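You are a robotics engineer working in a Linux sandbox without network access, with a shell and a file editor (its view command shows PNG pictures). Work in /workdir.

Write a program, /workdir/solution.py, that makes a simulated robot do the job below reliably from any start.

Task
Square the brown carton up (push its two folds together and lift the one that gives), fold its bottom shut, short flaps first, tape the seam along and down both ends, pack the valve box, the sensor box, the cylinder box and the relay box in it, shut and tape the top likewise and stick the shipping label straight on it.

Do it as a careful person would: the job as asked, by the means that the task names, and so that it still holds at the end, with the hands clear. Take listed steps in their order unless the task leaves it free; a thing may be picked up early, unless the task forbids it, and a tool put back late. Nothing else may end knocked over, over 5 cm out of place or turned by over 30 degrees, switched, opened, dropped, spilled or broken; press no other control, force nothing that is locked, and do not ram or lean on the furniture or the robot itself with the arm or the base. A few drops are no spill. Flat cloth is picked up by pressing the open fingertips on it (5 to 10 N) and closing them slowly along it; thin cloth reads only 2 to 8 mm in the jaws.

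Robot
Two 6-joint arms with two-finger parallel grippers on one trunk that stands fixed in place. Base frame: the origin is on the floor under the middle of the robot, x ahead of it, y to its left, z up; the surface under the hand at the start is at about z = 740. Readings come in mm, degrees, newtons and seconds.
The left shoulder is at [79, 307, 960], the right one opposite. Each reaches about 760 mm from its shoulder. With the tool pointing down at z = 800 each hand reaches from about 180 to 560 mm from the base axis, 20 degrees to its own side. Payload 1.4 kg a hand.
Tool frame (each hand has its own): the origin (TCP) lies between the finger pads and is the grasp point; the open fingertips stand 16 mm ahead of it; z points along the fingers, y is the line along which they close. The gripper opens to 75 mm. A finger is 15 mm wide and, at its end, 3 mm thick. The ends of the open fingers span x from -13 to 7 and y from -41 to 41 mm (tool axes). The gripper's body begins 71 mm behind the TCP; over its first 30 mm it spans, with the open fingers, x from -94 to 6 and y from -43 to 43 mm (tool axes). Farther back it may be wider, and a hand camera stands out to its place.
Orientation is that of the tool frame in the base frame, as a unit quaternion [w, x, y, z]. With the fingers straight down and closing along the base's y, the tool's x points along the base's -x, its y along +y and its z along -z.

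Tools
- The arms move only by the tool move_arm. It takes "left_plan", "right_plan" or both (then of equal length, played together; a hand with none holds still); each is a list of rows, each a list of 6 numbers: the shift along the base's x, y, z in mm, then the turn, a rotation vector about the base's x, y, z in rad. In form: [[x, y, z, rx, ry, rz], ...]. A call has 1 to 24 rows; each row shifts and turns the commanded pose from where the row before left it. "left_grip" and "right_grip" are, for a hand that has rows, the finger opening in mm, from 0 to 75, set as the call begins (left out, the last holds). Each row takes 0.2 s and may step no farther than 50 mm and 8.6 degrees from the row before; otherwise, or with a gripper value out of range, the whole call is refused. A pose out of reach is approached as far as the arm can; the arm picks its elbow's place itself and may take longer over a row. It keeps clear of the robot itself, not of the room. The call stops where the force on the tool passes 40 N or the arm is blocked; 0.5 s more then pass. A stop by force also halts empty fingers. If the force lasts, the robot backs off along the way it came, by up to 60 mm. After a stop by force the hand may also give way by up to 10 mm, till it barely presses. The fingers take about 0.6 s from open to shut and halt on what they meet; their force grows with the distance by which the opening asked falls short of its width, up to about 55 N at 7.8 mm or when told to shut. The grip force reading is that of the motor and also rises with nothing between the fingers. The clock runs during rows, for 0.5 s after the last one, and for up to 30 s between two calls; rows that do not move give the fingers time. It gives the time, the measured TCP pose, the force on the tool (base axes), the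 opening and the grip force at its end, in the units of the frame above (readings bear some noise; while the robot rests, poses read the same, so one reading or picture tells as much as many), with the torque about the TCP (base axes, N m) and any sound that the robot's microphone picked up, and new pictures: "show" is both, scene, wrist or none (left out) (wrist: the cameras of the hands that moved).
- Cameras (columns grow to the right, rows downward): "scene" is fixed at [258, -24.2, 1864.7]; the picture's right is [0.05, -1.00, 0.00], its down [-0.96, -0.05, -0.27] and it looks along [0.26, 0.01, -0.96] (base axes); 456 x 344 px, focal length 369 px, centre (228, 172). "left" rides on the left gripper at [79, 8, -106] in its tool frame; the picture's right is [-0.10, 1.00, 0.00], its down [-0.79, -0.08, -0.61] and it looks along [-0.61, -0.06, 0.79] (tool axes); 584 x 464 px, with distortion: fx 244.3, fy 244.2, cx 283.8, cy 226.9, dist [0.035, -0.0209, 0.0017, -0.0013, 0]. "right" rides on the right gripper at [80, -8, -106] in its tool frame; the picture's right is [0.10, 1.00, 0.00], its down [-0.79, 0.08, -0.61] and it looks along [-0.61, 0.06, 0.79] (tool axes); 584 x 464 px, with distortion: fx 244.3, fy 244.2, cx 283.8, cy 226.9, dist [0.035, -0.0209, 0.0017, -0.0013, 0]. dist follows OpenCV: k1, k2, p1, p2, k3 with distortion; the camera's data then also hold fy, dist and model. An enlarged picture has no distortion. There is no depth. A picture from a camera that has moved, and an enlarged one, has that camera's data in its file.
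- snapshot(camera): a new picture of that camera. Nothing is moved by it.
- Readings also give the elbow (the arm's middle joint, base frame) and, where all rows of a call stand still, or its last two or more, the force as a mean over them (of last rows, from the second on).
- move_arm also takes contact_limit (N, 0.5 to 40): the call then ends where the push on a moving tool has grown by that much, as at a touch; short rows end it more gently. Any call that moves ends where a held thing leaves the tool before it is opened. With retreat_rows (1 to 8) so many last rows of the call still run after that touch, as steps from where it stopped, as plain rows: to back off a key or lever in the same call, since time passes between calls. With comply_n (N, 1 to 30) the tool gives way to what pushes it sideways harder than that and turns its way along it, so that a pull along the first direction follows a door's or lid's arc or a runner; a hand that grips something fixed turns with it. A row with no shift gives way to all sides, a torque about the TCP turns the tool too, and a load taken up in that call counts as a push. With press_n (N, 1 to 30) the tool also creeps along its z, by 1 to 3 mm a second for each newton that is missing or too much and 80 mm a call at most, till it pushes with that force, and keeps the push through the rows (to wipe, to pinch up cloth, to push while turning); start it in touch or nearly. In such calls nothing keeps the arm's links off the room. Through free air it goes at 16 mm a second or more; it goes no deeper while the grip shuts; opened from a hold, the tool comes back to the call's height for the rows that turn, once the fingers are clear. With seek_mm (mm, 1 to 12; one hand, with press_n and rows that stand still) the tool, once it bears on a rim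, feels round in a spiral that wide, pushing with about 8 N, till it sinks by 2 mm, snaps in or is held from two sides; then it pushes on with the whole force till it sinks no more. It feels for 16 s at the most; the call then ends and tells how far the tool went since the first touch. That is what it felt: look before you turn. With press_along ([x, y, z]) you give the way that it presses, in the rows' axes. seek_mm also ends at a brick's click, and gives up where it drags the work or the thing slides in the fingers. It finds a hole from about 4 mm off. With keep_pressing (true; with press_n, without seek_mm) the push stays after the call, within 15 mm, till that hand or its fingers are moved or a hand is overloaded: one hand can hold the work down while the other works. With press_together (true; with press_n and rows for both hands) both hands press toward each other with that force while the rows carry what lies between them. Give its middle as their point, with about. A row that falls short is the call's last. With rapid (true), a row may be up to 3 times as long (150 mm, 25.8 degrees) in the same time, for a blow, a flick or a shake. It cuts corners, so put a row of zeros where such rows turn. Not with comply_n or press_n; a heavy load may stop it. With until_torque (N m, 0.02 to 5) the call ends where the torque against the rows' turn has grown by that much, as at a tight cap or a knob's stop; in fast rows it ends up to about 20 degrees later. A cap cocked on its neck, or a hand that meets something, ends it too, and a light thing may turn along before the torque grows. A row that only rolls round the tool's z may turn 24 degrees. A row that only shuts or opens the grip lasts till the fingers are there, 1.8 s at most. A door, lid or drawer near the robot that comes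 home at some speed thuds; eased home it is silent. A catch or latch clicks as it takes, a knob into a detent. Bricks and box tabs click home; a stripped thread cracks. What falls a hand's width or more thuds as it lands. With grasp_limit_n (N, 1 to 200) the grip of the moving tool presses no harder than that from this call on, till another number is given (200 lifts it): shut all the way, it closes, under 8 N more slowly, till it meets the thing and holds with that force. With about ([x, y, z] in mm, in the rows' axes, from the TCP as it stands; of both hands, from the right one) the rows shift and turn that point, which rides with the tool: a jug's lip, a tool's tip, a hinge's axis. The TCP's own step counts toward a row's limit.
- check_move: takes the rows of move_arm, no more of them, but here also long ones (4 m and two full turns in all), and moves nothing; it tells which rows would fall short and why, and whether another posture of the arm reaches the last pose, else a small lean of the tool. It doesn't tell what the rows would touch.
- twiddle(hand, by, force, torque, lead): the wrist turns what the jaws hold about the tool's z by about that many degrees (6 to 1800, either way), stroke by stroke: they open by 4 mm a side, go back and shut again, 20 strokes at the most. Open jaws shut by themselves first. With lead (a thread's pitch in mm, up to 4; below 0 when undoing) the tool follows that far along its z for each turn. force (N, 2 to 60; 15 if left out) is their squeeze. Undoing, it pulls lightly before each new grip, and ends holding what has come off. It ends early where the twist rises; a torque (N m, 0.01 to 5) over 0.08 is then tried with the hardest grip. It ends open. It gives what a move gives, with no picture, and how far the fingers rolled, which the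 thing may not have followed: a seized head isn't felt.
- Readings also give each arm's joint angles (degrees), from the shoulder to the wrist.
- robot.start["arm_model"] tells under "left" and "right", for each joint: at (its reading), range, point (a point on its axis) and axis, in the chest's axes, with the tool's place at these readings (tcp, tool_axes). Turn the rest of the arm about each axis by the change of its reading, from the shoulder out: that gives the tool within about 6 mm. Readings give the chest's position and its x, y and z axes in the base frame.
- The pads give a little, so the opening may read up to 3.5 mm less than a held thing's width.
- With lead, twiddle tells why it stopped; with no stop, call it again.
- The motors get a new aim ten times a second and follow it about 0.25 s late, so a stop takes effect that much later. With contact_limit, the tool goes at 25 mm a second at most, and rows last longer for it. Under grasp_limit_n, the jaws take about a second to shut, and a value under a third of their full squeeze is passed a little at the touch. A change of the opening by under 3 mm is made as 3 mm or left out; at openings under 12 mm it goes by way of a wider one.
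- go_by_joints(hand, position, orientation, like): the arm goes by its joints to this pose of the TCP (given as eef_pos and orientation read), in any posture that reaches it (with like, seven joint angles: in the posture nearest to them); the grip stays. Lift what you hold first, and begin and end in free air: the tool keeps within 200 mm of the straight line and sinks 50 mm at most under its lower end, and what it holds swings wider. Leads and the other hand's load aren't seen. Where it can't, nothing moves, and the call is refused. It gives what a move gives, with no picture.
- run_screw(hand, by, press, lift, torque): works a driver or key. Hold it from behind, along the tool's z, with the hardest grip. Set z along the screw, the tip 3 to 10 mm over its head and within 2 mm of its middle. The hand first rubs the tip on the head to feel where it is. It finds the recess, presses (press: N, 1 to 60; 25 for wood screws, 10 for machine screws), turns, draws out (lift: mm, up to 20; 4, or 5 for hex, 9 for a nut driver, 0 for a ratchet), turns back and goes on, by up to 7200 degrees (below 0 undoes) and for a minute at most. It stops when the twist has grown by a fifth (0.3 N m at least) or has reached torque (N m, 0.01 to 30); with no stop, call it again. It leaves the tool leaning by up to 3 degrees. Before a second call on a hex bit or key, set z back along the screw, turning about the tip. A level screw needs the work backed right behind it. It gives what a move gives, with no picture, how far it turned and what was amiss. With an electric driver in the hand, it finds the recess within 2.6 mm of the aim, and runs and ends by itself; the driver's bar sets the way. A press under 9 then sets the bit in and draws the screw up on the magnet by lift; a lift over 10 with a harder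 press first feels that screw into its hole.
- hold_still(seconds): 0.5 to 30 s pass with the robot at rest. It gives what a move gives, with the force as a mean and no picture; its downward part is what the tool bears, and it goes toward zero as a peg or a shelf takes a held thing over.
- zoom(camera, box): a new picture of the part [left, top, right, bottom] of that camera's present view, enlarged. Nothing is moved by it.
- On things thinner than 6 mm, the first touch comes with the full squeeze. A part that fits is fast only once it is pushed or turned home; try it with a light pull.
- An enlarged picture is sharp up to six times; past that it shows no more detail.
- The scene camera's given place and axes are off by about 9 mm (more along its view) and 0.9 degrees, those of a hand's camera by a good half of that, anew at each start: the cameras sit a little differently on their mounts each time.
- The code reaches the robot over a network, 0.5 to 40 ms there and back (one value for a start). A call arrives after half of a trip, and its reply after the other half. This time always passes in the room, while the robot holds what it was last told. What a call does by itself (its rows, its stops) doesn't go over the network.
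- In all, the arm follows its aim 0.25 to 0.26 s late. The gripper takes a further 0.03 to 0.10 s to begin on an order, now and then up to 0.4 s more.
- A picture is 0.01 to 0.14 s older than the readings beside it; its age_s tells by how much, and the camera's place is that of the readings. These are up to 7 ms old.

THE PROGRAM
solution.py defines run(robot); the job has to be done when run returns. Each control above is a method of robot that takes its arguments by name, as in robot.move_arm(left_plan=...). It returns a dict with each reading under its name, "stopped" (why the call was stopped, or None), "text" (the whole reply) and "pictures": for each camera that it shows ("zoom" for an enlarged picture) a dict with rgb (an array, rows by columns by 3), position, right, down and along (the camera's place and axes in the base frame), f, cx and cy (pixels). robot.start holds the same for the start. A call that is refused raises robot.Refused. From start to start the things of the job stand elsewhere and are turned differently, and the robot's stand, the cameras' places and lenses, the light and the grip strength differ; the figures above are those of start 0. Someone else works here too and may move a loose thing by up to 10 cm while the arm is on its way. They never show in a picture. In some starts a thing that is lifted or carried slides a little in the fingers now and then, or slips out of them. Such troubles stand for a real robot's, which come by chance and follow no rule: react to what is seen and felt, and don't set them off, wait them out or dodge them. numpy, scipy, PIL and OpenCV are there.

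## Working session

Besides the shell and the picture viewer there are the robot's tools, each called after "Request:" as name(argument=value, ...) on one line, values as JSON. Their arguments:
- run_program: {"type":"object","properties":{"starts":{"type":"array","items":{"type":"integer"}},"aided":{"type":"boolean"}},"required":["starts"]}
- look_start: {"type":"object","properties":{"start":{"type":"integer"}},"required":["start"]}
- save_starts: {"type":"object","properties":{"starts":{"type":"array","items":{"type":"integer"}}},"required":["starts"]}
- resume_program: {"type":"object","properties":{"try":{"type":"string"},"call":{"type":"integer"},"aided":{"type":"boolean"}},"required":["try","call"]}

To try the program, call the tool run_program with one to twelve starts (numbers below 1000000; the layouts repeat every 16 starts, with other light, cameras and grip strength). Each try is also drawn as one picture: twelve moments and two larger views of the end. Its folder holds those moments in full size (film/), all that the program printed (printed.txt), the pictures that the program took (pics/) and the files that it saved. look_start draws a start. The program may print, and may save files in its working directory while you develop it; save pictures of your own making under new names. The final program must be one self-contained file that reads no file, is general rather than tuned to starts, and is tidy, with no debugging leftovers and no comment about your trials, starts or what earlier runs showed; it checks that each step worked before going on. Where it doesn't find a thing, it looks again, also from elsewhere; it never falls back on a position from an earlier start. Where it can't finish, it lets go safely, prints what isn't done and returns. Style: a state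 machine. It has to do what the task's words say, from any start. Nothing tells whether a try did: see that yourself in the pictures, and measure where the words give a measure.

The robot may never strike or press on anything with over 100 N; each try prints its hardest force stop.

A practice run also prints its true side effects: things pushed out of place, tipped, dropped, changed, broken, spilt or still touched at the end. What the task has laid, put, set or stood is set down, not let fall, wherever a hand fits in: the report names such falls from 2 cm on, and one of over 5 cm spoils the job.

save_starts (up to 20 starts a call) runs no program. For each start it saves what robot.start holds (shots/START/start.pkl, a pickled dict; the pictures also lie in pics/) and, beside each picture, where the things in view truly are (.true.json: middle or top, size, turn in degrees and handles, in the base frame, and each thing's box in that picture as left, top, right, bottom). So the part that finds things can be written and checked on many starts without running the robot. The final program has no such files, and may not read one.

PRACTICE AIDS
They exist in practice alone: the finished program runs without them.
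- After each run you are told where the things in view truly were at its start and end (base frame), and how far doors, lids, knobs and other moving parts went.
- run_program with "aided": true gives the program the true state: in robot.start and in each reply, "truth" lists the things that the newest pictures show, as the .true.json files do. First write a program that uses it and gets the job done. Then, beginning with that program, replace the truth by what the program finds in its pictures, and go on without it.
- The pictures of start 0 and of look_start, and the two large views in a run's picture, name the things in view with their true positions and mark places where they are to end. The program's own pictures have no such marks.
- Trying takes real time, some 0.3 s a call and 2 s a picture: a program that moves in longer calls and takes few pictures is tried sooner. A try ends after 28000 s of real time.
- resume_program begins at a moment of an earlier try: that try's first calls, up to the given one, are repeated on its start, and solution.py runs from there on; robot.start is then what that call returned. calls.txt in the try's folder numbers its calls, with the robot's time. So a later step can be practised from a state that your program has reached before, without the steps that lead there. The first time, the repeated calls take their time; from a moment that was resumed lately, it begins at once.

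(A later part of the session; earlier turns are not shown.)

Request:
run_program(starts=[106,107,108,109,110,111,112,113,114,115,116,117])

```text
start 106: the program ran to its end; ended at 824 s after 577 calls; force stops 0; side effects: none; picture: runs/117_start106/film.png
truly, at the start (base frame, mm): brown carton middle [560.0, -212.0, 742.0], turned -106.0 degrees; valve box middle [432.0, 139.0, 758.0], turned -137.0 degrees; brown carton inside top [517.0, -200.0, 818.0], turned -106.0 degrees; sensor box middle [579.0, 6.0, 754.0], turned 105.0 degrees; cylinder box middle [382.0, -46.0, 756.0], turned -121.0 degrees; relay box middle [477.0, 41.0, 757.0], turned 133.0 degrees; shipping label middle [712.0, -17.0, 815.0], turned -110.0 degrees; brown carton back bottom flap middle [432.0, -331.0, 751.0], turned to 0.0 degrees (shut 90.0, open 0.0); brown carton front bottom flap middle [474.0, -187.0, 742.0], turned to 0.0 degrees (shut 90.0, open 0.0); brown carton left bottom flap middle [488.0, -155.0, 748.0], turned to 0.0 degrees (shut 90.0, open 0.0); brown carton back wall middle [518.0, -356.0, 751.0], turned to 178.0 degrees (shut 90.0, open 0.0); brown carton left wall middle [569.0, -179.0, 748.0], turned to 2.0 degrees (shut 90.0, open 0.0); brown carton back top flap middle [603.0, -381.0, 751.0], turned to 0.0 degrees (shut 90.0, open 0.0); brown carton front top flap middle [645.0, -237.0, 742.0], turned to 0.0 degrees (shut 90.0, open 0.0); brown carton left top flap middle [651.0, -202.0, 748.0], turned to 0.0 degrees (shut 90.0, open 0.0)
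truly, at the end (base frame, mm): brown carton middle [511.0, -117.0, 792.0], turned -52.0 degrees; shipping label middle [424.0, -187.0, 845.0], turned -141.0 degrees
truly, parts that move: brown carton back bottom flap turns from 90 (shut) to 0 (open) degrees: 0 at the start, -10.1 to 90.6 on the way, 90 at the end; brown carton front bottom flap turns from 90 (shut) to 0 (open) degrees: 0 at the start, -1.6 to 90.6 on the way, 90 at the end; brown carton left bottom flap turns from 90 (shut) to 0 (open) degrees: 0 at the start, 0 to 172 on the way, 89.7 at the end; brown carton back wall turns from 90 (shut) to 0 (open) degrees: 178 at the start, 45 to 178 on the way, 92.6 at the end; brown carton left wall turns from 90 (shut) to 0 (open) degrees: 2 at the start, 2 to 135 on the way, 87.4 at the end; brown carton back top flap turns from 90 (shut) to 0 (open) degrees: 0 at the start, 0 to 90.6 on the way, 90.4 at the end; brown carton front top flap turns from 90 (shut) to 0 (open) degrees: 0 at the start, -1.2 to 90.6 on the way, 90.5 at the end; brown carton left top flap turns from 90 (shut) to 0 (open) degrees: 0 at the start, 0 to 172 on the way, 99 at the end
pack: no clear way to take the sensor box
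all done

start 107: the program ran to its end; ended at 811 s after 538 calls; force stops 0; side effects: none; picture: runs/117_start107/film.png
truly, at the start (base frame, mm): brown carton middle [431.0, -118.0, 742.0], turned -95.0 degrees; valve box middle [247.0, -40.0, 758.0], turned -88.0 degrees; brown carton inside top [387.0, -114.0, 818.0], turned -95.0 degrees; sensor box middle [334.0, 163.0, 754.0], turned -155.0 degrees; cylinder box middle [325.0, 285.0, 756.0], turned -54.0 degrees; relay box middle [586.0, 253.0, 757.0], turned -60.0 degrees; shipping label middle [450.0, 108.0, 815.0], turned -115.0 degrees; brown carton left bottom flap middle [350.0, -75.0, 748.0], turned to 0.0 degrees (shut 90.0, open 0.0); brown carton front bottom flap middle [343.0, -110.0, 742.0], turned to 0.0 degrees (shut 90.0, open 0.0); brown carton left wall middle [435.0, -83.0, 748.0], turned to 2.0 degrees (shut 90.0, open 0.0); brown carton back bottom flap middle [329.0, -259.0, 751.0], turned to 0.0 degrees (shut 90.0, open 0.0); brown carton back wall middle [417.0, -267.0, 751.0], turned to 178.0 degrees (shut 90.0, open 0.0); brown carton left top flap middle [519.0, -91.0, 748.0], turned to 0.0 degrees (shut 90.0, open 0.0); brown carton front top flap middle [520.0, -127.0, 742.0], turned to 0.0 degrees (shut 90.0, open 0.0); label feeder middle [478.0, 95.0, 777.0], turned -115.0 degrees; brown carton back top flap middle [505.0, -276.0, 751.0], turned to 0.0 degrees (shut 90.0, open 0.0)
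truly, at the end (base frame, mm): brown carton middle [500.0, -99.0, 792.0], turned -51.0 degrees; shipping label middle [412.0, -170.0, 845.0], turned -140.0 degrees
truly, parts that move: brown carton left bottom flap turns from 90 (shut) to 0 (open) degrees: 0 at the start, -0.1 to 172 on the way, 89.7 at the end; brown carton front bottom flap turns from 90 (shut) to 0 (open) degrees: 0 at the start, -1.8 to 90.5 on the way, 90 at the end; brown carton left wall turns from 90 (shut) to 0 (open) degrees: 2 at the start, 2 to 135 on the way, 87.4 at the end; brown carton back bottom flap turns from 90 (shut) to 0 (open) degrees: 0 at the start, -10.2 to 90.7 on the way, 90 at the end; brown carton back wall turns from 90 (shut) to 0 (open) degrees: 178 at the start, 45 to 178 on the way, 92.6 at the end; brown carton left top flap turns from 90 (shut) to 0 (open) degrees: 0 at the start, 0 to 172 on the way, 99.3 at the end; brown carton front top flap turns from 90 (shut) to 0 (open) degrees: 0 at the start, -0.6 to 90.6 on the way, 90.5 at the end; brown carton back top flap turns from 90 (shut) to 0 (open) degrees: 0 at the start, 0 to 90.6 on the way, 90.4 at the end
all done

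start 108: the program ran to its end; ended at 827 s after 568 calls; force stops 0; side effects: none; picture: runs/117_start108/film.png
truly, at the start (base frame, mm): valve box middle [367.0, -83.0, 758.0], turned 2.0 degrees; brown carton inside top [493.0, -249.0, 818.0], turned -103.0 degrees; sensor box middle [655.0, 177.0, 754.0], turned -132.0 degrees; cylinder box middle [367.0, 45.0, 756.0], turned 129.0 degrees; relay box middle [461.0, 177.0, 757.0], turned 39.0 degrees; shipping label middle [497.0, -13.0, 815.0], turned -59.0 degrees; brown carton left bottom flap middle [462.0, -206.0, 748.0], turned to 0.0 degrees (shut 90.0, open 0.0); brown carton front bottom flap middle [450.0, -239.0, 742.0], turned to 0.0 degrees (shut 90.0, open 0.0); brown carton back bottom flap middle [415.0, -385.0, 751.0], turned to 0.0 degrees (shut 90.0, open 0.0); brown carton left wall middle [545.0, -225.0, 748.0], turned to 2.0 degrees (shut 90.0, open 0.0); brown carton back wall middle [502.0, -405.0, 751.0], turned to 178.0 degrees (shut 90.0, open 0.0); label feeder middle [524.0, 3.0, 777.0], turned -59.0 degrees; brown carton left top flap middle [627.0, -245.0, 748.0], turned to 0.0 degrees (shut 90.0, open 0.0); brown carton front top flap middle [623.0, -280.0, 742.0], turned to 0.0 degrees (shut 90.0, open 0.0); brown carton back top flap middle [588.0, -426.0, 751.0], turned to 0.0 degrees (shut 90.0, open 0.0); red scrap tray middle [520.0, 700.0, 752.0], turned -90.0 degrees
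truly, at the end (base frame, mm): brown carton middle [486.0, -140.0, 792.0], turned -52.0 degrees; shipping label middle [401.0, -211.0, 845.0], turned -142.0 degrees
truly, parts that move: brown carton left bottom flap turns from 90 (shut) to 0 (open) degrees: 0 at the start, 0 to 172 on the way, 89.7 at the end; brown carton front bottom flap turns from 90 (shut) to 0 (open) degrees: 0 at the start, 0 to 90.7 on the way, 90 at the end; brown carton back bottom flap turns from 90 (shut) to 0 (open) degrees: 0 at the start, -9.6 to 90.7 on the way, 90 at the end; brown carton left wall turns from 90 (shut) to 0 (open) degrees: 2 at the start, 2 to 135 on the way, 87.4 at the end; brown carton back wall turns from 90 (shut) to 0 (open) degrees: 178 at the start, 45 to 178 on the way, 92.6 at the end; brown carton left top flap turns from 90 (shut) to 0 (open) degrees: 0 at the start, 0 to 172 on the way, 99.3 at the end; brown carton front top flap turns from 90 (shut) to 0 (open) degrees: 0 at the start, -0.7 to 90.6 on the way, 90.5 at the end; brown carton back top flap turns from 90 (shut) to 0 (open) degrees: 0 at the start, 0 to 90.5 on the way, 90.3 at the end
slide: the grip missed the valve box
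all done

start 109: the program ran to its end; ended at 785 s after 553 calls; force stops 0; side effects: none; picture: runs/117_start109/film.png
truly, at the start (base frame, mm): brown carton middle [471.0, -189.0, 742.0], turned -73.0 degrees; valve box middle [549.0, 4.0, 758.0], turned -11.0 degrees; brown carton inside top [428.0, -202.0, 818.0], turned -73.0 degrees; sensor box middle [665.0, 247.0, 754.0], turned -51.0 degrees; cylinder box middle [437.0, 79.0, 756.0], turned 7.0 degrees; relay box middle [439.0, 222.0, 757.0], turned -39.0 degrees; shipping label middle [682.0, 13.0, 815.0], turned -89.0 degrees; brown carton front bottom flap middle [386.0, -215.0, 742.0], turned to 0.0 degrees (shut 90.0, open 0.0); brown carton left bottom flap middle [379.0, -180.0, 748.0], turned to 0.0 degrees (shut 90.0, open 0.0); brown carton left wall middle [461.0, -156.0, 748.0], turned to 2.0 degrees (shut 90.0, open 0.0); brown carton back bottom flap middle [429.0, -359.0, 751.0], turned to 0.0 degrees (shut 90.0, open 0.0); brown carton back wall middle [514.0, -333.0, 751.0], turned to 178.0 degrees (shut 90.0, open 0.0); brown carton left top flap middle [542.0, -131.0, 748.0], turned to 0.0 degrees (shut 90.0, open 0.0); brown carton front top flap middle [556.0, -163.0, 742.0], turned to 0.0 degrees (shut 90.0, open 0.0); brown carton back top flap middle [599.0, -307.0, 751.0], turned to 0.0 degrees (shut 90.0, open 0.0); red tape gun middle [569.0, -546.0, 769.0], turned 10.0 degrees
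truly, at the end (base frame, mm): brown carton middle [502.0, -109.0, 792.0], turned -49.0 degrees; shipping label middle [417.0, -182.0, 845.0], turned -139.0 degrees
truly, parts that move: brown carton front bottom flap turns from 90 (shut) to 0 (open) degrees: 0 at the start, -0.3 to 90.6 on the way, 90 at the end; brown carton left bottom flap turns from 90 (shut) to 0 (open) degrees: 0 at the start, 0 to 172 on the way, 89.7 at the end; brown carton left wall turns from 90 (shut) to 0 (open) degrees: 2 at the start, 2 to 135 on the way, 87.4 at the end; brown carton back bottom flap turns from 90 (shut) to 0 (open) degrees: 0 at the start, -10.7 to 90.6 on the way, 90 at the end; brown carton back wall turns from 90 (shut) to 0 (open) degrees: 178 at the start, 45 to 178 on the way, 92.6 at the end; brown carton left top flap turns from 90 (shut) to 0 (open) degrees: 0 at the start, 0 to 172 on the way, 100.2 at the end; brown carton front top flap turns from 90 (shut) to 0 (open) degrees: 0 at the start, -0.8 to 90.6 on the way, 90.5 at the end; brown carton back top flap turns from 90 (shut) to 0 (open) degrees: 0 at the start, -0.6 to 90.6 on the way, 90.4 at the end
all done

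start 110: the program ran to its end; ended at 758 s after 544 calls; force stops 0; side effects: none; picture: runs/117_start110/film.png
truly, at the start (base frame, mm): brown carton middle [470.0, -205.0, 742.0], turned -90.0 degrees; valve box middle [669.0, 112.0, 758.0], turned 172.0 degrees; brown carton inside top [425.0, -205.0, 818.0], turned -90.0 degrees; sensor box middle [483.0, 261.0, 754.0], turned 2.0 degrees; cylinder box middle [391.0, 44.0, 756.0], turned -81.0 degrees; relay box middle [518.0, 183.0, 757.0], turned -68.0 degrees; shipping label middle [615.0, 10.0, 815.0], turned -90.0 degrees; brown carton left bottom flap middle [385.0, -170.0, 748.0], turned to 0.0 degrees (shut 90.0, open 0.0); brown carton front bottom flap middle [381.0, -205.0, 742.0], turned to 0.0 degrees (shut 90.0, open 0.0); brown carton left wall middle [470.0, -170.0, 748.0], turned to 2.0 degrees (shut 90.0, open 0.0); brown carton back bottom flap middle [381.0, -355.0, 751.0], turned to 0.0 degrees (shut 90.0, open 0.0); brown carton back wall middle [470.0, -355.0, 751.0], turned to 178.0 degrees (shut 90.0, open 0.0); brown carton left top flap middle [555.0, -170.0, 748.0], turned to 0.0 degrees (shut 90.0, open 0.0); brown carton front top flap middle [559.0, -205.0, 742.0], turned to 0.0 degrees (shut 90.0, open 0.0); brown carton back top flap middle [559.0, -355.0, 751.0], turned to 0.0 degrees (shut 90.0, open 0.0)
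truly, at the end (base frame, mm): brown carton middle [504.0, -105.0, 792.0], turned -47.0 degrees; shipping label middle [427.0, -184.0, 845.0], turned -138.0 degrees
truly, parts that move: brown carton left bottom flap turns from 90 (shut) to 0 (open) degrees: 0 at the start, 0 to 172 on the way, 89.7 at the end; brown carton front bottom flap turns from 90 (shut) to 0 (open) degrees: 0 at the start, 0 to 90.5 on the way, 90 at the end; brown carton left wall turns from 90 (shut) to 0 (open) degrees: 2 at the start, 2 to 135 on the way, 87.4 at the end; brown carton back bottom flap turns from 90 (shut) to 0 (open) degrees: 0 at the start, -10.6 to 90.8 on the way, 90 at the end; brown carton back wall turns from 90 (shut) to 0 (open) degrees: 178 at the start, 45 to 178 on the way, 92.6 at the end; brown carton left top flap turns from 90 (shut) to 0 (open) degrees: 0 at the start, 0 to 172 on the way, 98.4 at the end; brown carton front top flap turns from 90 (shut) to 0 (open) degrees: 0 at the start, -1.7 to 90.5 on the way, 90.5 at the end; brown carton back top flap turns from 90 (shut) to 0 (open) degrees: 0 at the start, -0.4 to 90.6 on the way, 90.5 at the end
slide: the grip missed the cylinder box
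all done

start 111: the program ran to its end; ended at 786 s after 549 calls; force stops 0; side effects: none; picture: runs/117_start111/film.png
truly, at the start (base frame, mm): brown carton middle [446.0, -217.0, 742.0], turned -82.0 degrees; valve box middle [375.0, 65.0, 758.0], turned 145.0 degrees; brown carton inside top [402.0, -224.0, 818.0], turned -82.0 degrees; sensor box middle [361.0, 217.0, 754.0], turned 71.0 degrees; cylinder box middle [480.0, 123.0, 756.0], turned -97.0 degrees; relay box middle [654.0, 272.0, 757.0], turned -132.0 degrees; shipping label middle [605.0, 66.0, 815.0], turned -87.0 degrees; brown carton left bottom flap middle [357.0, -195.0, 748.0], turned to 0.0 degrees (shut 90.0, open 0.0); brown carton front bottom flap middle [359.0, -230.0, 742.0], turned to 0.0 degrees (shut 90.0, open 0.0); brown carton left wall middle [441.0, -182.0, 748.0], turned to 2.0 degrees (shut 90.0, open 0.0); brown carton left top flap middle [525.0, -170.0, 748.0], turned to 0.0 degrees (shut 90.0, open 0.0); brown carton front top flap middle [534.0, -204.0, 742.0], turned to 0.0 degrees (shut 90.0, open 0.0); brown carton back bottom flap middle [381.0, -378.0, 751.0], turned to 0.0 degrees (shut 90.0, open 0.0); brown carton back wall middle [468.0, -365.0, 751.0], turned to 178.0 degrees (shut 90.0, open 0.0); brown carton back top flap middle [556.0, -352.0, 751.0], turned to 0.0 degrees (shut 90.0, open 0.0); label feeder middle [636.0, 68.0, 777.0], turned -87.0 degrees
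truly, at the end (base frame, mm): brown carton middle [507.0, -106.0, 792.0], turned -47.0 degrees; shipping label middle [427.0, -182.0, 845.0], turned -137.0 degrees; red tape gun middle [520.0, -593.0, 769.0], turned 25.0 degrees
truly, parts that move: brown carton left bottom flap turns from 90 (shut) to 0 (open) degrees: 0 at the start, 0 to 172 on the way, 89.7 at the end; brown carton front bottom flap turns from 90 (shut) to 0 (open) degrees: 0 at the start, -1.6 to 90.6 on the way, 90 at the end; brown carton left wall turns from 90 (shut) to 0 (open) degrees: 2 at the start, 2 to 135 on the way, 87.4 at the end; brown carton left top flap turns from 90 (shut) to 0 (open) degrees: 0 at the start, 0 to 172 on the way, 98.4 at the end; brown carton front top flap turns from 90 (shut) to 0 (open) degrees: 0 at the start, -1.2 to 90.5 on the way, 90.5 at the end; brown carton back bottom flap turns from 90 (shut) to 0 (open) degrees: 0 at the start, -10.2 to 90.6 on the way, 90 at the end; brown carton back wall turns from 90 (shut) to 0 (open) degrees: 178 at the start, 45 to 178 on the way, 92.6 at the end; brown carton back top flap turns from 90 (shut) to 0 (open) degrees: 0 at the start, -0.7 to 90.6 on the way, 90.4 at the end
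all done

start 112: the program ran to its end; ended at 896 s after 613 calls; force stops 0; side effects: none; picture: runs/117_start112/film.png
truly, at the start (base frame, mm): brown carton middle [520.0, -255.0, 742.0], turned -90.0 degrees; valve box middle [570.0, -93.0, 758.0], turned -175.0 degrees; brown carton inside top [475.0, -255.0, 818.0], turned -90.0 degrees; sensor box middle [627.0, 161.0, 754.0], turned 123.0 degrees; cylinder box middle [505.0, 33.0, 756.0], turned 67.0 degrees; relay box middle [389.0, 53.0, 757.0], turned -84.0 degrees; shipping label middle [665.0, -40.0, 815.0], turned -90.0 degrees; brown carton left bottom flap middle [435.0, -220.0, 748.0], turned to 0.0 degrees (shut 90.0, open 0.0); brown carton front bottom flap middle [431.0, -255.0, 742.0], turned to 0.0 degrees (shut 90.0, open 0.0); brown carton back bottom flap middle [431.0, -405.0, 751.0], turned to 0.0 degrees (shut 90.0, open 0.0); brown carton left wall middle [520.0, -220.0, 748.0], turned to 2.0 degrees (shut 90.0, open 0.0); brown carton back wall middle [520.0, -405.0, 751.0], turned to 178.0 degrees (shut 90.0, open 0.0); brown carton left top flap middle [605.0, -220.0, 748.0], turned to 0.0 degrees (shut 90.0, open 0.0); brown carton front top flap middle [609.0, -255.0, 742.0], turned to 0.0 degrees (shut 90.0, open 0.0); brown carton back top flap middle [609.0, -405.0, 751.0], turned to 0.0 degrees (shut 90.0, open 0.0); label feeder middle [696.0, -40.0, 777.0], turned -90.0 degrees
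truly, at the end (base frame, mm): brown carton middle [504.0, -106.0, 792.0], turned -50.0 degrees; shipping label middle [422.0, -181.0, 845.0], turned -141.0 degrees
truly, parts that move: brown carton left bottom flap turns from 90 (shut) to 0 (open) degrees: 0 at the start, 0 to 172 on the way, 89.7 at the end; brown carton front bottom flap turns from 90 (shut) to 0 (open) degrees: 0 at the start, -1.5 to 90.5 on the way, 90 at the end; brown carton back bottom flap turns from 90 (shut) to 0 (open) degrees: 0 at the start, -10.6 to 90.7 on the way, 90 at the end; brown carton left wall turns from 90 (shut) to 0 (open) degrees: 2 at the start, 2 to 135 on the way, 87.4 at the end; brown carton back wall turns from 90 (shut) to 0 (open) degrees: 178 at the start, 45 to 178 on the way, 92.6 at the end; brown carton left top flap turns from 90 (shut) to 0 (open) degrees: 0 at the start, 0 to 172 on the way, 100.1 at the end; brown carton front top flap turns from 90 (shut) to 0 (open) degrees: 0 at the start, -0.5 to 90.6 on the way, 90.5 at the end; brown carton back top flap turns from 90 (shut) to 0 (open) degrees: 0 at the start, -1.6 to 90.6 on the way, 90.4 at the end
slide: the arm was stopped (stopped in row 3 (left hand): the held thing left the tool; the commanded pose is now the measured one)
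all done

start 113: the program ran to its end; ended at 806 s after 559 calls; force stops 0; side effects: none; picture: runs/117_start113/film.png
truly, at the start (base frame, mm): brown carton middle [520.0, -205.0, 742.0], turned -90.0 degrees; valve box middle [457.0, 202.0, 758.0], turned -145.0 degrees; brown carton inside top [475.0, -205.0, 818.0], turned -90.0 degrees; sensor box middle [409.0, 15.0, 754.0], turned -85.0 degrees; cylinder box middle [610.0, 170.0, 756.0], turned 90.0 degrees; relay box middle [574.0, -47.0, 757.0], turned 66.0 degrees; shipping label middle [665.0, 10.0, 815.0], turned -90.0 degrees; brown carton left bottom flap middle [435.0, -170.0, 748.0], turned to 0.0 degrees (shut 90.0, open 0.0); brown carton front bottom flap middle [431.0, -205.0, 742.0], turned to 0.0 degrees (shut 90.0, open 0.0); brown carton left wall middle [520.0, -170.0, 748.0], turned to 2.0 degrees (shut 90.0, open 0.0); brown carton back bottom flap middle [431.0, -355.0, 751.0], turned to 0.0 degrees (shut 90.0, open 0.0); brown carton back wall middle [520.0, -355.0, 751.0], turned to 178.0 degrees (shut 90.0, open 0.0); brown carton left top flap middle [605.0, -170.0, 748.0], turned to 0.0 degrees (shut 90.0, open 0.0); brown carton front top flap middle [609.0, -205.0, 742.0], turned to 0.0 degrees (shut 90.0, open 0.0); brown carton back top flap middle [609.0, -355.0, 751.0], turned to 0.0 degrees (shut 90.0, open 0.0); red scrap tray middle [570.0, 750.0, 752.0], turned -90.0 degrees
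truly, at the end (base frame, mm): brown carton middle [506.0, -105.0, 792.0], turned -50.0 degrees; shipping label middle [422.0, -180.0, 845.0], turned -141.0 degrees
truly, parts that move: brown carton left bottom flap turns from 90 (shut) to 0 (open) degrees: 0 at the start, 0 to 172 on the way, 89.7 at the end; brown carton front bottom flap turns from 90 (shut) to 0 (open) degrees: 0 at the start, -2 to 90.5 on the way, 90 at the end; brown carton left wall turns from 90 (shut) to 0 (open) degrees: 2 at the start, 2 to 135 on the way, 87.4 at the end; brown carton back bottom flap turns from 90 (shut) to 0 (open) degrees: 0 at the start, -9.1 to 90.7 on the way, 90 at the end; brown carton back wall turns from 90 (shut) to 0 (open) degrees: 178 at the start, 45 to 178 on the way, 92.6 at the end; brown carton left top flap turns from 90 (shut) to 0 (open) degrees: 0 at the start, 0 to 172 on the way, 99.4 at the end; brown carton front top flap turns from 90 (shut) to 0 (open) degrees: 0 at the start, -1 to 90.6 on the way, 90.5 at the end; brown carton back top flap turns from 90 (shut) to 0 (open) degrees: 0 at the start, -0.9 to 90.6 on the way, 90.4 at the end
all done

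start 114: the program ran to its end; ended at 787 s after 550 calls; force stops 0; side effects: none; picture: runs/117_start114/film.png
truly, at the start (base frame, mm): brown carton middle [520.0, -205.0, 742.0], turned -90.0 degrees; valve box middle [633.0, 165.0, 758.0], turned -150.0 degrees; brown carton inside top [475.0, -205.0, 818.0], turned -90.0 degrees; sensor box middle [423.0, 197.0, 754.0], turned -33.0 degrees; cylinder box middle [495.0, 81.0, 756.0], turned 106.0 degrees; relay box middle [550.0, 277.0, 757.0], turned 53.0 degrees; shipping label middle [665.0, 10.0, 815.0], turned -90.0 degrees; brown carton front bottom flap middle [431.0, -205.0, 742.0], turned to 0.0 degrees (shut 90.0, open 0.0); brown carton left bottom flap middle [435.0, -170.0, 748.0], turned to 0.0 degrees (shut 90.0, open 0.0); brown carton back bottom flap middle [431.0, -355.0, 751.0], turned to 0.0 degrees (shut 90.0, open 0.0); brown carton left wall middle [520.0, -170.0, 748.0], turned to 2.0 degrees (shut 90.0, open 0.0); brown carton back wall middle [520.0, -355.0, 751.0], turned to 178.0 degrees (shut 90.0, open 0.0); brown carton left top flap middle [605.0, -170.0, 748.0], turned to 0.0 degrees (shut 90.0, open 0.0); brown carton front top flap middle [609.0, -205.0, 742.0], turned to 0.0 degrees (shut 90.0, open 0.0); brown carton back top flap middle [609.0, -355.0, 751.0], turned to 0.0 degrees (shut 90.0, open 0.0); label feeder middle [696.0, 10.0, 777.0], turned -90.0 degrees
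truly, at the end (base frame, mm): brown carton middle [512.0, -106.0, 792.0], turned -52.0 degrees; shipping label middle [426.0, -178.0, 845.0], turned -142.0 degrees
truly, parts that move: brown carton front bottom flap turns from 90 (shut) to 0 (open) degrees: 0 at the start, -1.4 to 90.5 on the way, 90 at the end; brown carton left bottom flap turns from 90 (shut) to 0 (open) degrees: 0 at the start, 0 to 172 on the way, 89.7 at the end; brown carton back bottom flap turns from 90 (shut) to 0 (open) degrees: 0 at the start, -11.1 to 90.8 on the way, 90 at the end; brown carton left wall turns from 90 (shut) to 0 (open) degrees: 2 at the start, 2 to 135 on the way, 87.4 at the end; brown carton back wall turns from 90 (shut) to 0 (open) degrees: 178 at the start, 45 to 178 on the way, 92.6 at the end; brown carton left top flap turns from 90 (shut) to 0 (open) degrees: 0 at the start, 0 to 172 on the way, 98.4 at the end; brown carton front top flap turns from 90 (shut) to 0 (open) degrees: 0 at the start, -1.2 to 90.5 on the way, 90.5 at the end; brown carton back top flap turns from 90 (shut) to 0 (open) degrees: 0 at the start, -0.6 to 90.6 on the way, 90.5 at the end
all done

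start 115: the program ran to its end; ended at 830 s after 580 calls; force stops 0; side effects: none; picture: runs/117_start115/film.png
truly, at the start (base frame, mm): brown carton middle [312.0, -93.0, 742.0], turned -59.0 degrees; valve box middle [439.0, 136.0, 758.0], turned -11.0 degrees; brown carton inside top [274.0, -116.0, 818.0], turned -59.0 degrees; sensor box middle [572.0, 311.0, 754.0], turned 60.0 degrees; cylinder box middle [297.0, 168.0, 756.0], turned 171.0 degrees; relay box middle [479.0, 249.0, 757.0], turned 60.0 degrees; shipping label middle [566.0, 118.0, 815.0], turned -93.0 degrees; brown carton left wall middle [294.0, -63.0, 748.0], turned to 2.0 degrees (shut 90.0, open 0.0); brown carton left bottom flap middle [221.0, -106.0, 748.0], turned to 0.0 degrees (shut 90.0, open 0.0); brown carton front bottom flap middle [236.0, -139.0, 742.0], turned to 0.0 degrees (shut 90.0, open 0.0); brown carton left top flap middle [367.0, -20.0, 748.0], turned to 0.0 degrees (shut 90.0, open 0.0); brown carton front top flap middle [389.0, -48.0, 742.0], turned to 0.0 degrees (shut 90.0, open 0.0); brown carton back wall middle [388.0, -222.0, 751.0], turned to 178.0 degrees (shut 90.0, open 0.0); brown carton back bottom flap middle [312.0, -268.0, 751.0], turned to 0.0 degrees (shut 90.0, open 0.0); label feeder middle [597.0, 117.0, 777.0], turned -93.0 degrees; brown carton back top flap middle [465.0, -177.0, 751.0], turned to 0.0 degrees (shut 90.0, open 0.0)
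truly, at the end (base frame, mm): brown carton middle [511.0, -111.0, 792.0], turned -53.0 degrees; shipping label middle [424.0, -180.0, 845.0], turned -142.0 degrees; red tape gun middle [430.0, -493.0, 769.0], turned 25.0 degrees
truly, parts that move: brown carton left wall turns from 90 (shut) to 0 (open) degrees: 2 at the start, 2 to 135 on the way, 87.4 at the end; brown carton left bottom flap turns from 90 (shut) to 0 (open) degrees: 0 at the start, 0 to 172 on the way, 89.7 at the end; brown carton front bottom flap turns from 90 (shut) to 0 (open) degrees: 0 at the start, 0 to 90.5 on the way, 90 at the end; brown carton left top flap turns from 90 (shut) to 0 (open) degrees: 0 at the start, 0 to 172 on the way, 98 at the end; brown carton front top flap turns from 90 (shut) to 0 (open) degrees: 0 at the start, -0.9 to 90.5 on the way, 90.5 at the end; brown carton back wall turns from 90 (shut) to 0 (open) degrees: 178 at the start, 45 to 178 on the way, 92.6 at the end; brown carton back bottom flap turns from 90 (shut) to 0 (open) degrees: 0 at the start, -6.2 to 90.5 on the way, 90 at the end; brown carton back top flap turns from 90 (shut) to 0 (open) degrees: 0 at the start, 0 to 90.6 on the way, 90.4 at the end
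pack: no clear way to take the cylinder box
all done

start 116: the program ran to its end; ended at 818 s after 577 calls; force stops 0; side effects: none; picture: runs/117_start116/film.png
truly, at the start (base frame, mm): brown carton middle [497.0, -312.0, 742.0], turned -100.0 degrees; valve box middle [637.0, 125.0, 758.0], turned -9.0 degrees; brown carton inside top [453.0, -304.0, 818.0], turned -100.0 degrees; sensor box middle [434.0, -104.0, 754.0], turned 175.0 degrees; cylinder box middle [419.0, 43.0, 756.0], turned 44.0 degrees; relay box middle [402.0, 166.0, 757.0], turned -60.0 degrees; shipping label middle [535.0, -37.0, 815.0], turned -102.0 degrees; brown carton left bottom flap middle [419.0, -263.0, 748.0], turned to 0.0 degrees (shut 90.0, open 0.0); brown carton front bottom flap middle [409.0, -297.0, 742.0], turned to 0.0 degrees (shut 90.0, open 0.0); brown carton back bottom flap middle [383.0, -444.0, 751.0], turned to 0.0 degrees (shut 90.0, open 0.0); brown carton left wall middle [503.0, -278.0, 748.0], turned to 2.0 degrees (shut 90.0, open 0.0); brown carton back wall middle [470.0, -460.0, 751.0], turned to 178.0 degrees (shut 90.0, open 0.0); brown carton left top flap middle [586.0, -293.0, 748.0], turned to 0.0 degrees (shut 90.0, open 0.0); brown carton front top flap middle [584.0, -328.0, 742.0], turned to 0.0 degrees (shut 90.0, open 0.0); brown carton back top flap middle [557.0, -476.0, 751.0], turned to 0.0 degrees (shut 90.0, open 0.0); label feeder middle [565.0, -43.0, 777.0], turned -102.0 degrees
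truly, at the end (base frame, mm): brown carton middle [492.0, -125.0, 792.0], turned -49.0 degrees; valve box middle [394.0, -209.0, 765.0], turned 131.0 degrees; shipping label middle [408.0, -202.0, 845.0], turned -140.0 degrees
truly, parts that move: brown carton left bottom flap turns from 90 (shut) to 0 (open) degrees: 0 at the start, 0 to 172 on the way, 89.7 at the end; brown carton front bottom flap turns from 90 (shut) to 0 (open) degrees: 0 at the start, -1.4 to 90.6 on the way, 90 at the end; brown carton back bottom flap turns from 90 (shut) to 0 (open) degrees: 0 at the start, -9.9 to 90.7 on the way, 90 at the end; brown carton left wall turns from 90 (shut) to 0 (open) degrees: 2 at the start, 2 to 135 on the way, 87.4 at the end; brown carton back wall turns from 90 (shut) to 0 (open) degrees: 178 at the start, 45 to 178 on the way, 92.6 at the end; brown carton left top flap turns from 90 (shut) to 0 (open) degrees: 0 at the start, 0 to 172 on the way, 100.4 at the end; brown carton front top flap turns from 90 (shut) to 0 (open) degrees: 0 at the start, -0.8 to 90.6 on the way, 90.5 at the end; brown carton back top flap turns from 90 (shut) to 0 (open) degrees: 0 at the start, -1.7 to 90.6 on the way, 90.5 at the end
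check_tape: the arm was stopped (stopped in row 11 (right hand): the held thing left the tool; the commanded pose is now the measured one)
all done

start 117: the program ran to its end; ended at 810 s after 568 calls; force stops 0; side effects: none; picture: runs/117_start117/film.png
truly, at the start (base frame, mm): brown carton middle [420.0, -105.0, 742.0], turned -90.0 degrees; valve box middle [462.0, 112.0, 758.0], turned 30.0 degrees; brown carton inside top [375.0, -105.0, 818.0], turned -90.0 degrees; sensor box middle [295.0, 196.0, 754.0], turned 175.0 degrees; cylinder box middle [303.0, 260.0, 756.0], turned 0.0 degrees; relay box middle [389.0, 335.0, 757.0], turned -121.0 degrees; shipping label middle [565.0, 110.0, 815.0], turned -90.0 degrees; brown carton left bottom flap middle [335.0, -70.0, 748.0], turned to 0.0 degrees (shut 90.0, open 0.0); brown carton front bottom flap middle [331.0, -105.0, 742.0], turned to 0.0 degrees (shut 90.0, open 0.0); brown carton left wall middle [420.0, -70.0, 748.0], turned to 2.0 degrees (shut 90.0, open 0.0); brown carton back bottom flap middle [331.0, -255.0, 751.0], turned to 0.0 degrees (shut 90.0, open 0.0); brown carton back wall middle [420.0, -255.0, 751.0], turned to 178.0 degrees (shut 90.0, open 0.0); brown carton left top flap middle [505.0, -70.0, 748.0], turned to 0.0 degrees (shut 90.0, open 0.0); brown carton front top flap middle [509.0, -105.0, 742.0], turned to 0.0 degrees (shut 90.0, open 0.0); brown carton back top flap middle [509.0, -255.0, 751.0], turned to 0.0 degrees (shut 90.0, open 0.0); label feeder middle [596.0, 110.0, 777.0], turned -90.0 degrees
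truly, at the end (base frame, mm): brown carton middle [500.0, -101.0, 792.0], turned -48.0 degrees; shipping label middle [418.0, -179.0, 845.0], turned -138.0 degrees; red tape gun middle [473.0, -493.0, 769.0], turned 29.0 degrees
truly, parts that move: brown carton left bottom flap turns from 90 (shut) to 0 (open) degrees: 0 at the start, 0 to 172 on the way, 89.7 at the end; brown carton front bottom flap turns from 90 (shut) to 0 (open) degrees: 0 at the start, -1.7 to 90.6 on the way, 90 at the end; brown carton left wall turns from 90 (shut) to 0 (open) degrees: 2 at the start, 2 to 135 on the way, 87.4 at the end; brown carton back bottom flap turns from 90 (shut) to 0 (open) degrees: 0 at the start, -9.7 to 90.7 on the way, 90 at the end; brown carton back wall turns from 90 (shut) to 0 (open) degrees: 178 at the start, 45 to 178 on the way, 92.6 at the end; brown carton left top flap turns from 90 (shut) to 0 (open) degrees: 0 at the start, 0 to 172 on the way, 98.2 at the end; brown carton front top flap turns from 90 (shut) to 0 (open) degrees: 0 at the start, -1.4 to 90.5 on the way, 90.5 at the end; brown carton back top flap turns from 90 (shut) to 0 (open) degrees: 0 at the start, 0 to 90.6 on the way, 90.4 at the end
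square: the carton did not give
pack: the grip missed the valve box
all done
```

```bash
cd /workdir && cmp solution.py cand_117.py && echo same && cat proof.py && ls runs | tail -15
```

```text
same
"""per try: last bottom check (scene, both ends), inside before shutting, top check ends, final scene"""
import glob,os,json,numpy as np
from PIL import Image,ImageDraw
def num(f): return int(os.path.basename(f).split('_')[0])
def kind(f): return os.path.basename(f)[:-4].split('_')[1]
def around(f,p,mm):
    c=json.load(open(f[:-4]+'.json')); w=np.array(p)-c['position']; d=w@c['along']
    u,v,h=c['cx']+c['f']*(w@c['right'])/d,c['cy']+c['f']*(w@c['down'])/d,c['f']*mm/d
    return Image.open(f).convert('RGB').crop((int(u-1.25*h),int(v-h),int(u+1.25*h),int(v+h)))
def taped(f):
    a=np.array(around(f,(440,-185,880),70)).astype(float)+1
    return np.percentile(a[...,0],3)>0.55*np.median(a[...,0]) and np.median(a[...,0]/a[...,2])>1.4
rows=[]
for s in range(94,106):
    P=sorted(glob.glob(f'runs/116_start{s}/pics/*.png'),key=num); K=[kind(f) for f in P]
    ch=[i for i in range(len(P)-3) if K[i:i+4]==['scene','zoom','left','right'] and num(P[i])>150]
    top=ch[-1]; bot=[i for i in ch if K[i+4:i+13]==['zoom','left','right']*3][0]; print(s,[num(P[i]) for i in ch],num(P[bot]))
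    mid=lambda f: Image.open(f).convert('RGB').crop((150,140,450,380))
    def green(f):
        a=np.array(around(f,(440,-225,780),85)).astype(float)+1
        return min((a[...,1]>1.3*a[...,0]).mean(),((a[...,2]>1.5*a[...,0])).mean())
    inside=max((f for f in P[bot:top] if kind(f) in('zoom','scene')),key=green)
    last=[f for f in P if kind(f)=='scene'][-1]
    rows.append([(f'{s} bottom',around(P[bot],(440,-185,900),150)),('end',mid(P[bot+2])),('end',mid(P[bot+3])),('inside',around(inside,(440,-225,800),130)),('top end',mid(P[top+2])),('top end',mid(P[top+3])),('final',around(last,(440,-175,845),150))])
W,H=250,200
for name,part in (('a',rows[:6]),('b',rows[6:])):
    o=Image.new('RGB',(7*W,6*H))
    for r,row in enumerate(part):
        for c,(t,im) in enumerate(row):
            im=im.resize((W,H),Image.LANCZOS); ImageDraw.Draw(im).text((3,3),t,fill=(0,0,255)); o.paste(im,(c*W,r*H))
    o.save(f'v/{name}.png')
116_start97
116_start98
116_start99
117_start106
117_start107
117_start108
117_start109
117_start110
117_start111
117_start112
117_start113
117_start114
117_start115
117_start116
117_start117
```

```bash
cd /workdir && sed -i 's/range(94,106)/range(106,118)/; s/runs\/116_/runs\/117_/' proof.py && rm -f v/a.png v/b.png && ./py proof.py; ls -la v/a.png v/b.png
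```

```text
106 [242, 585] 242
107 [229, 544] 229
108 [259, 573] 259
109 [246, 561] 246
110 [241, 552] 241
111 [245, 558] 245
112 [292, 622] 292
113 [240, 569] 240
114 [231, 558] 231
115 [232, 345, 588] 232
116 [265, 568] 265
117 [253, 575] 253
-rw-r--r-- 1 agent agent 2727580 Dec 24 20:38 v/a.png
-rw-r--r-- 1 agent agent 2727973 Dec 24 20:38 v/b.png
```

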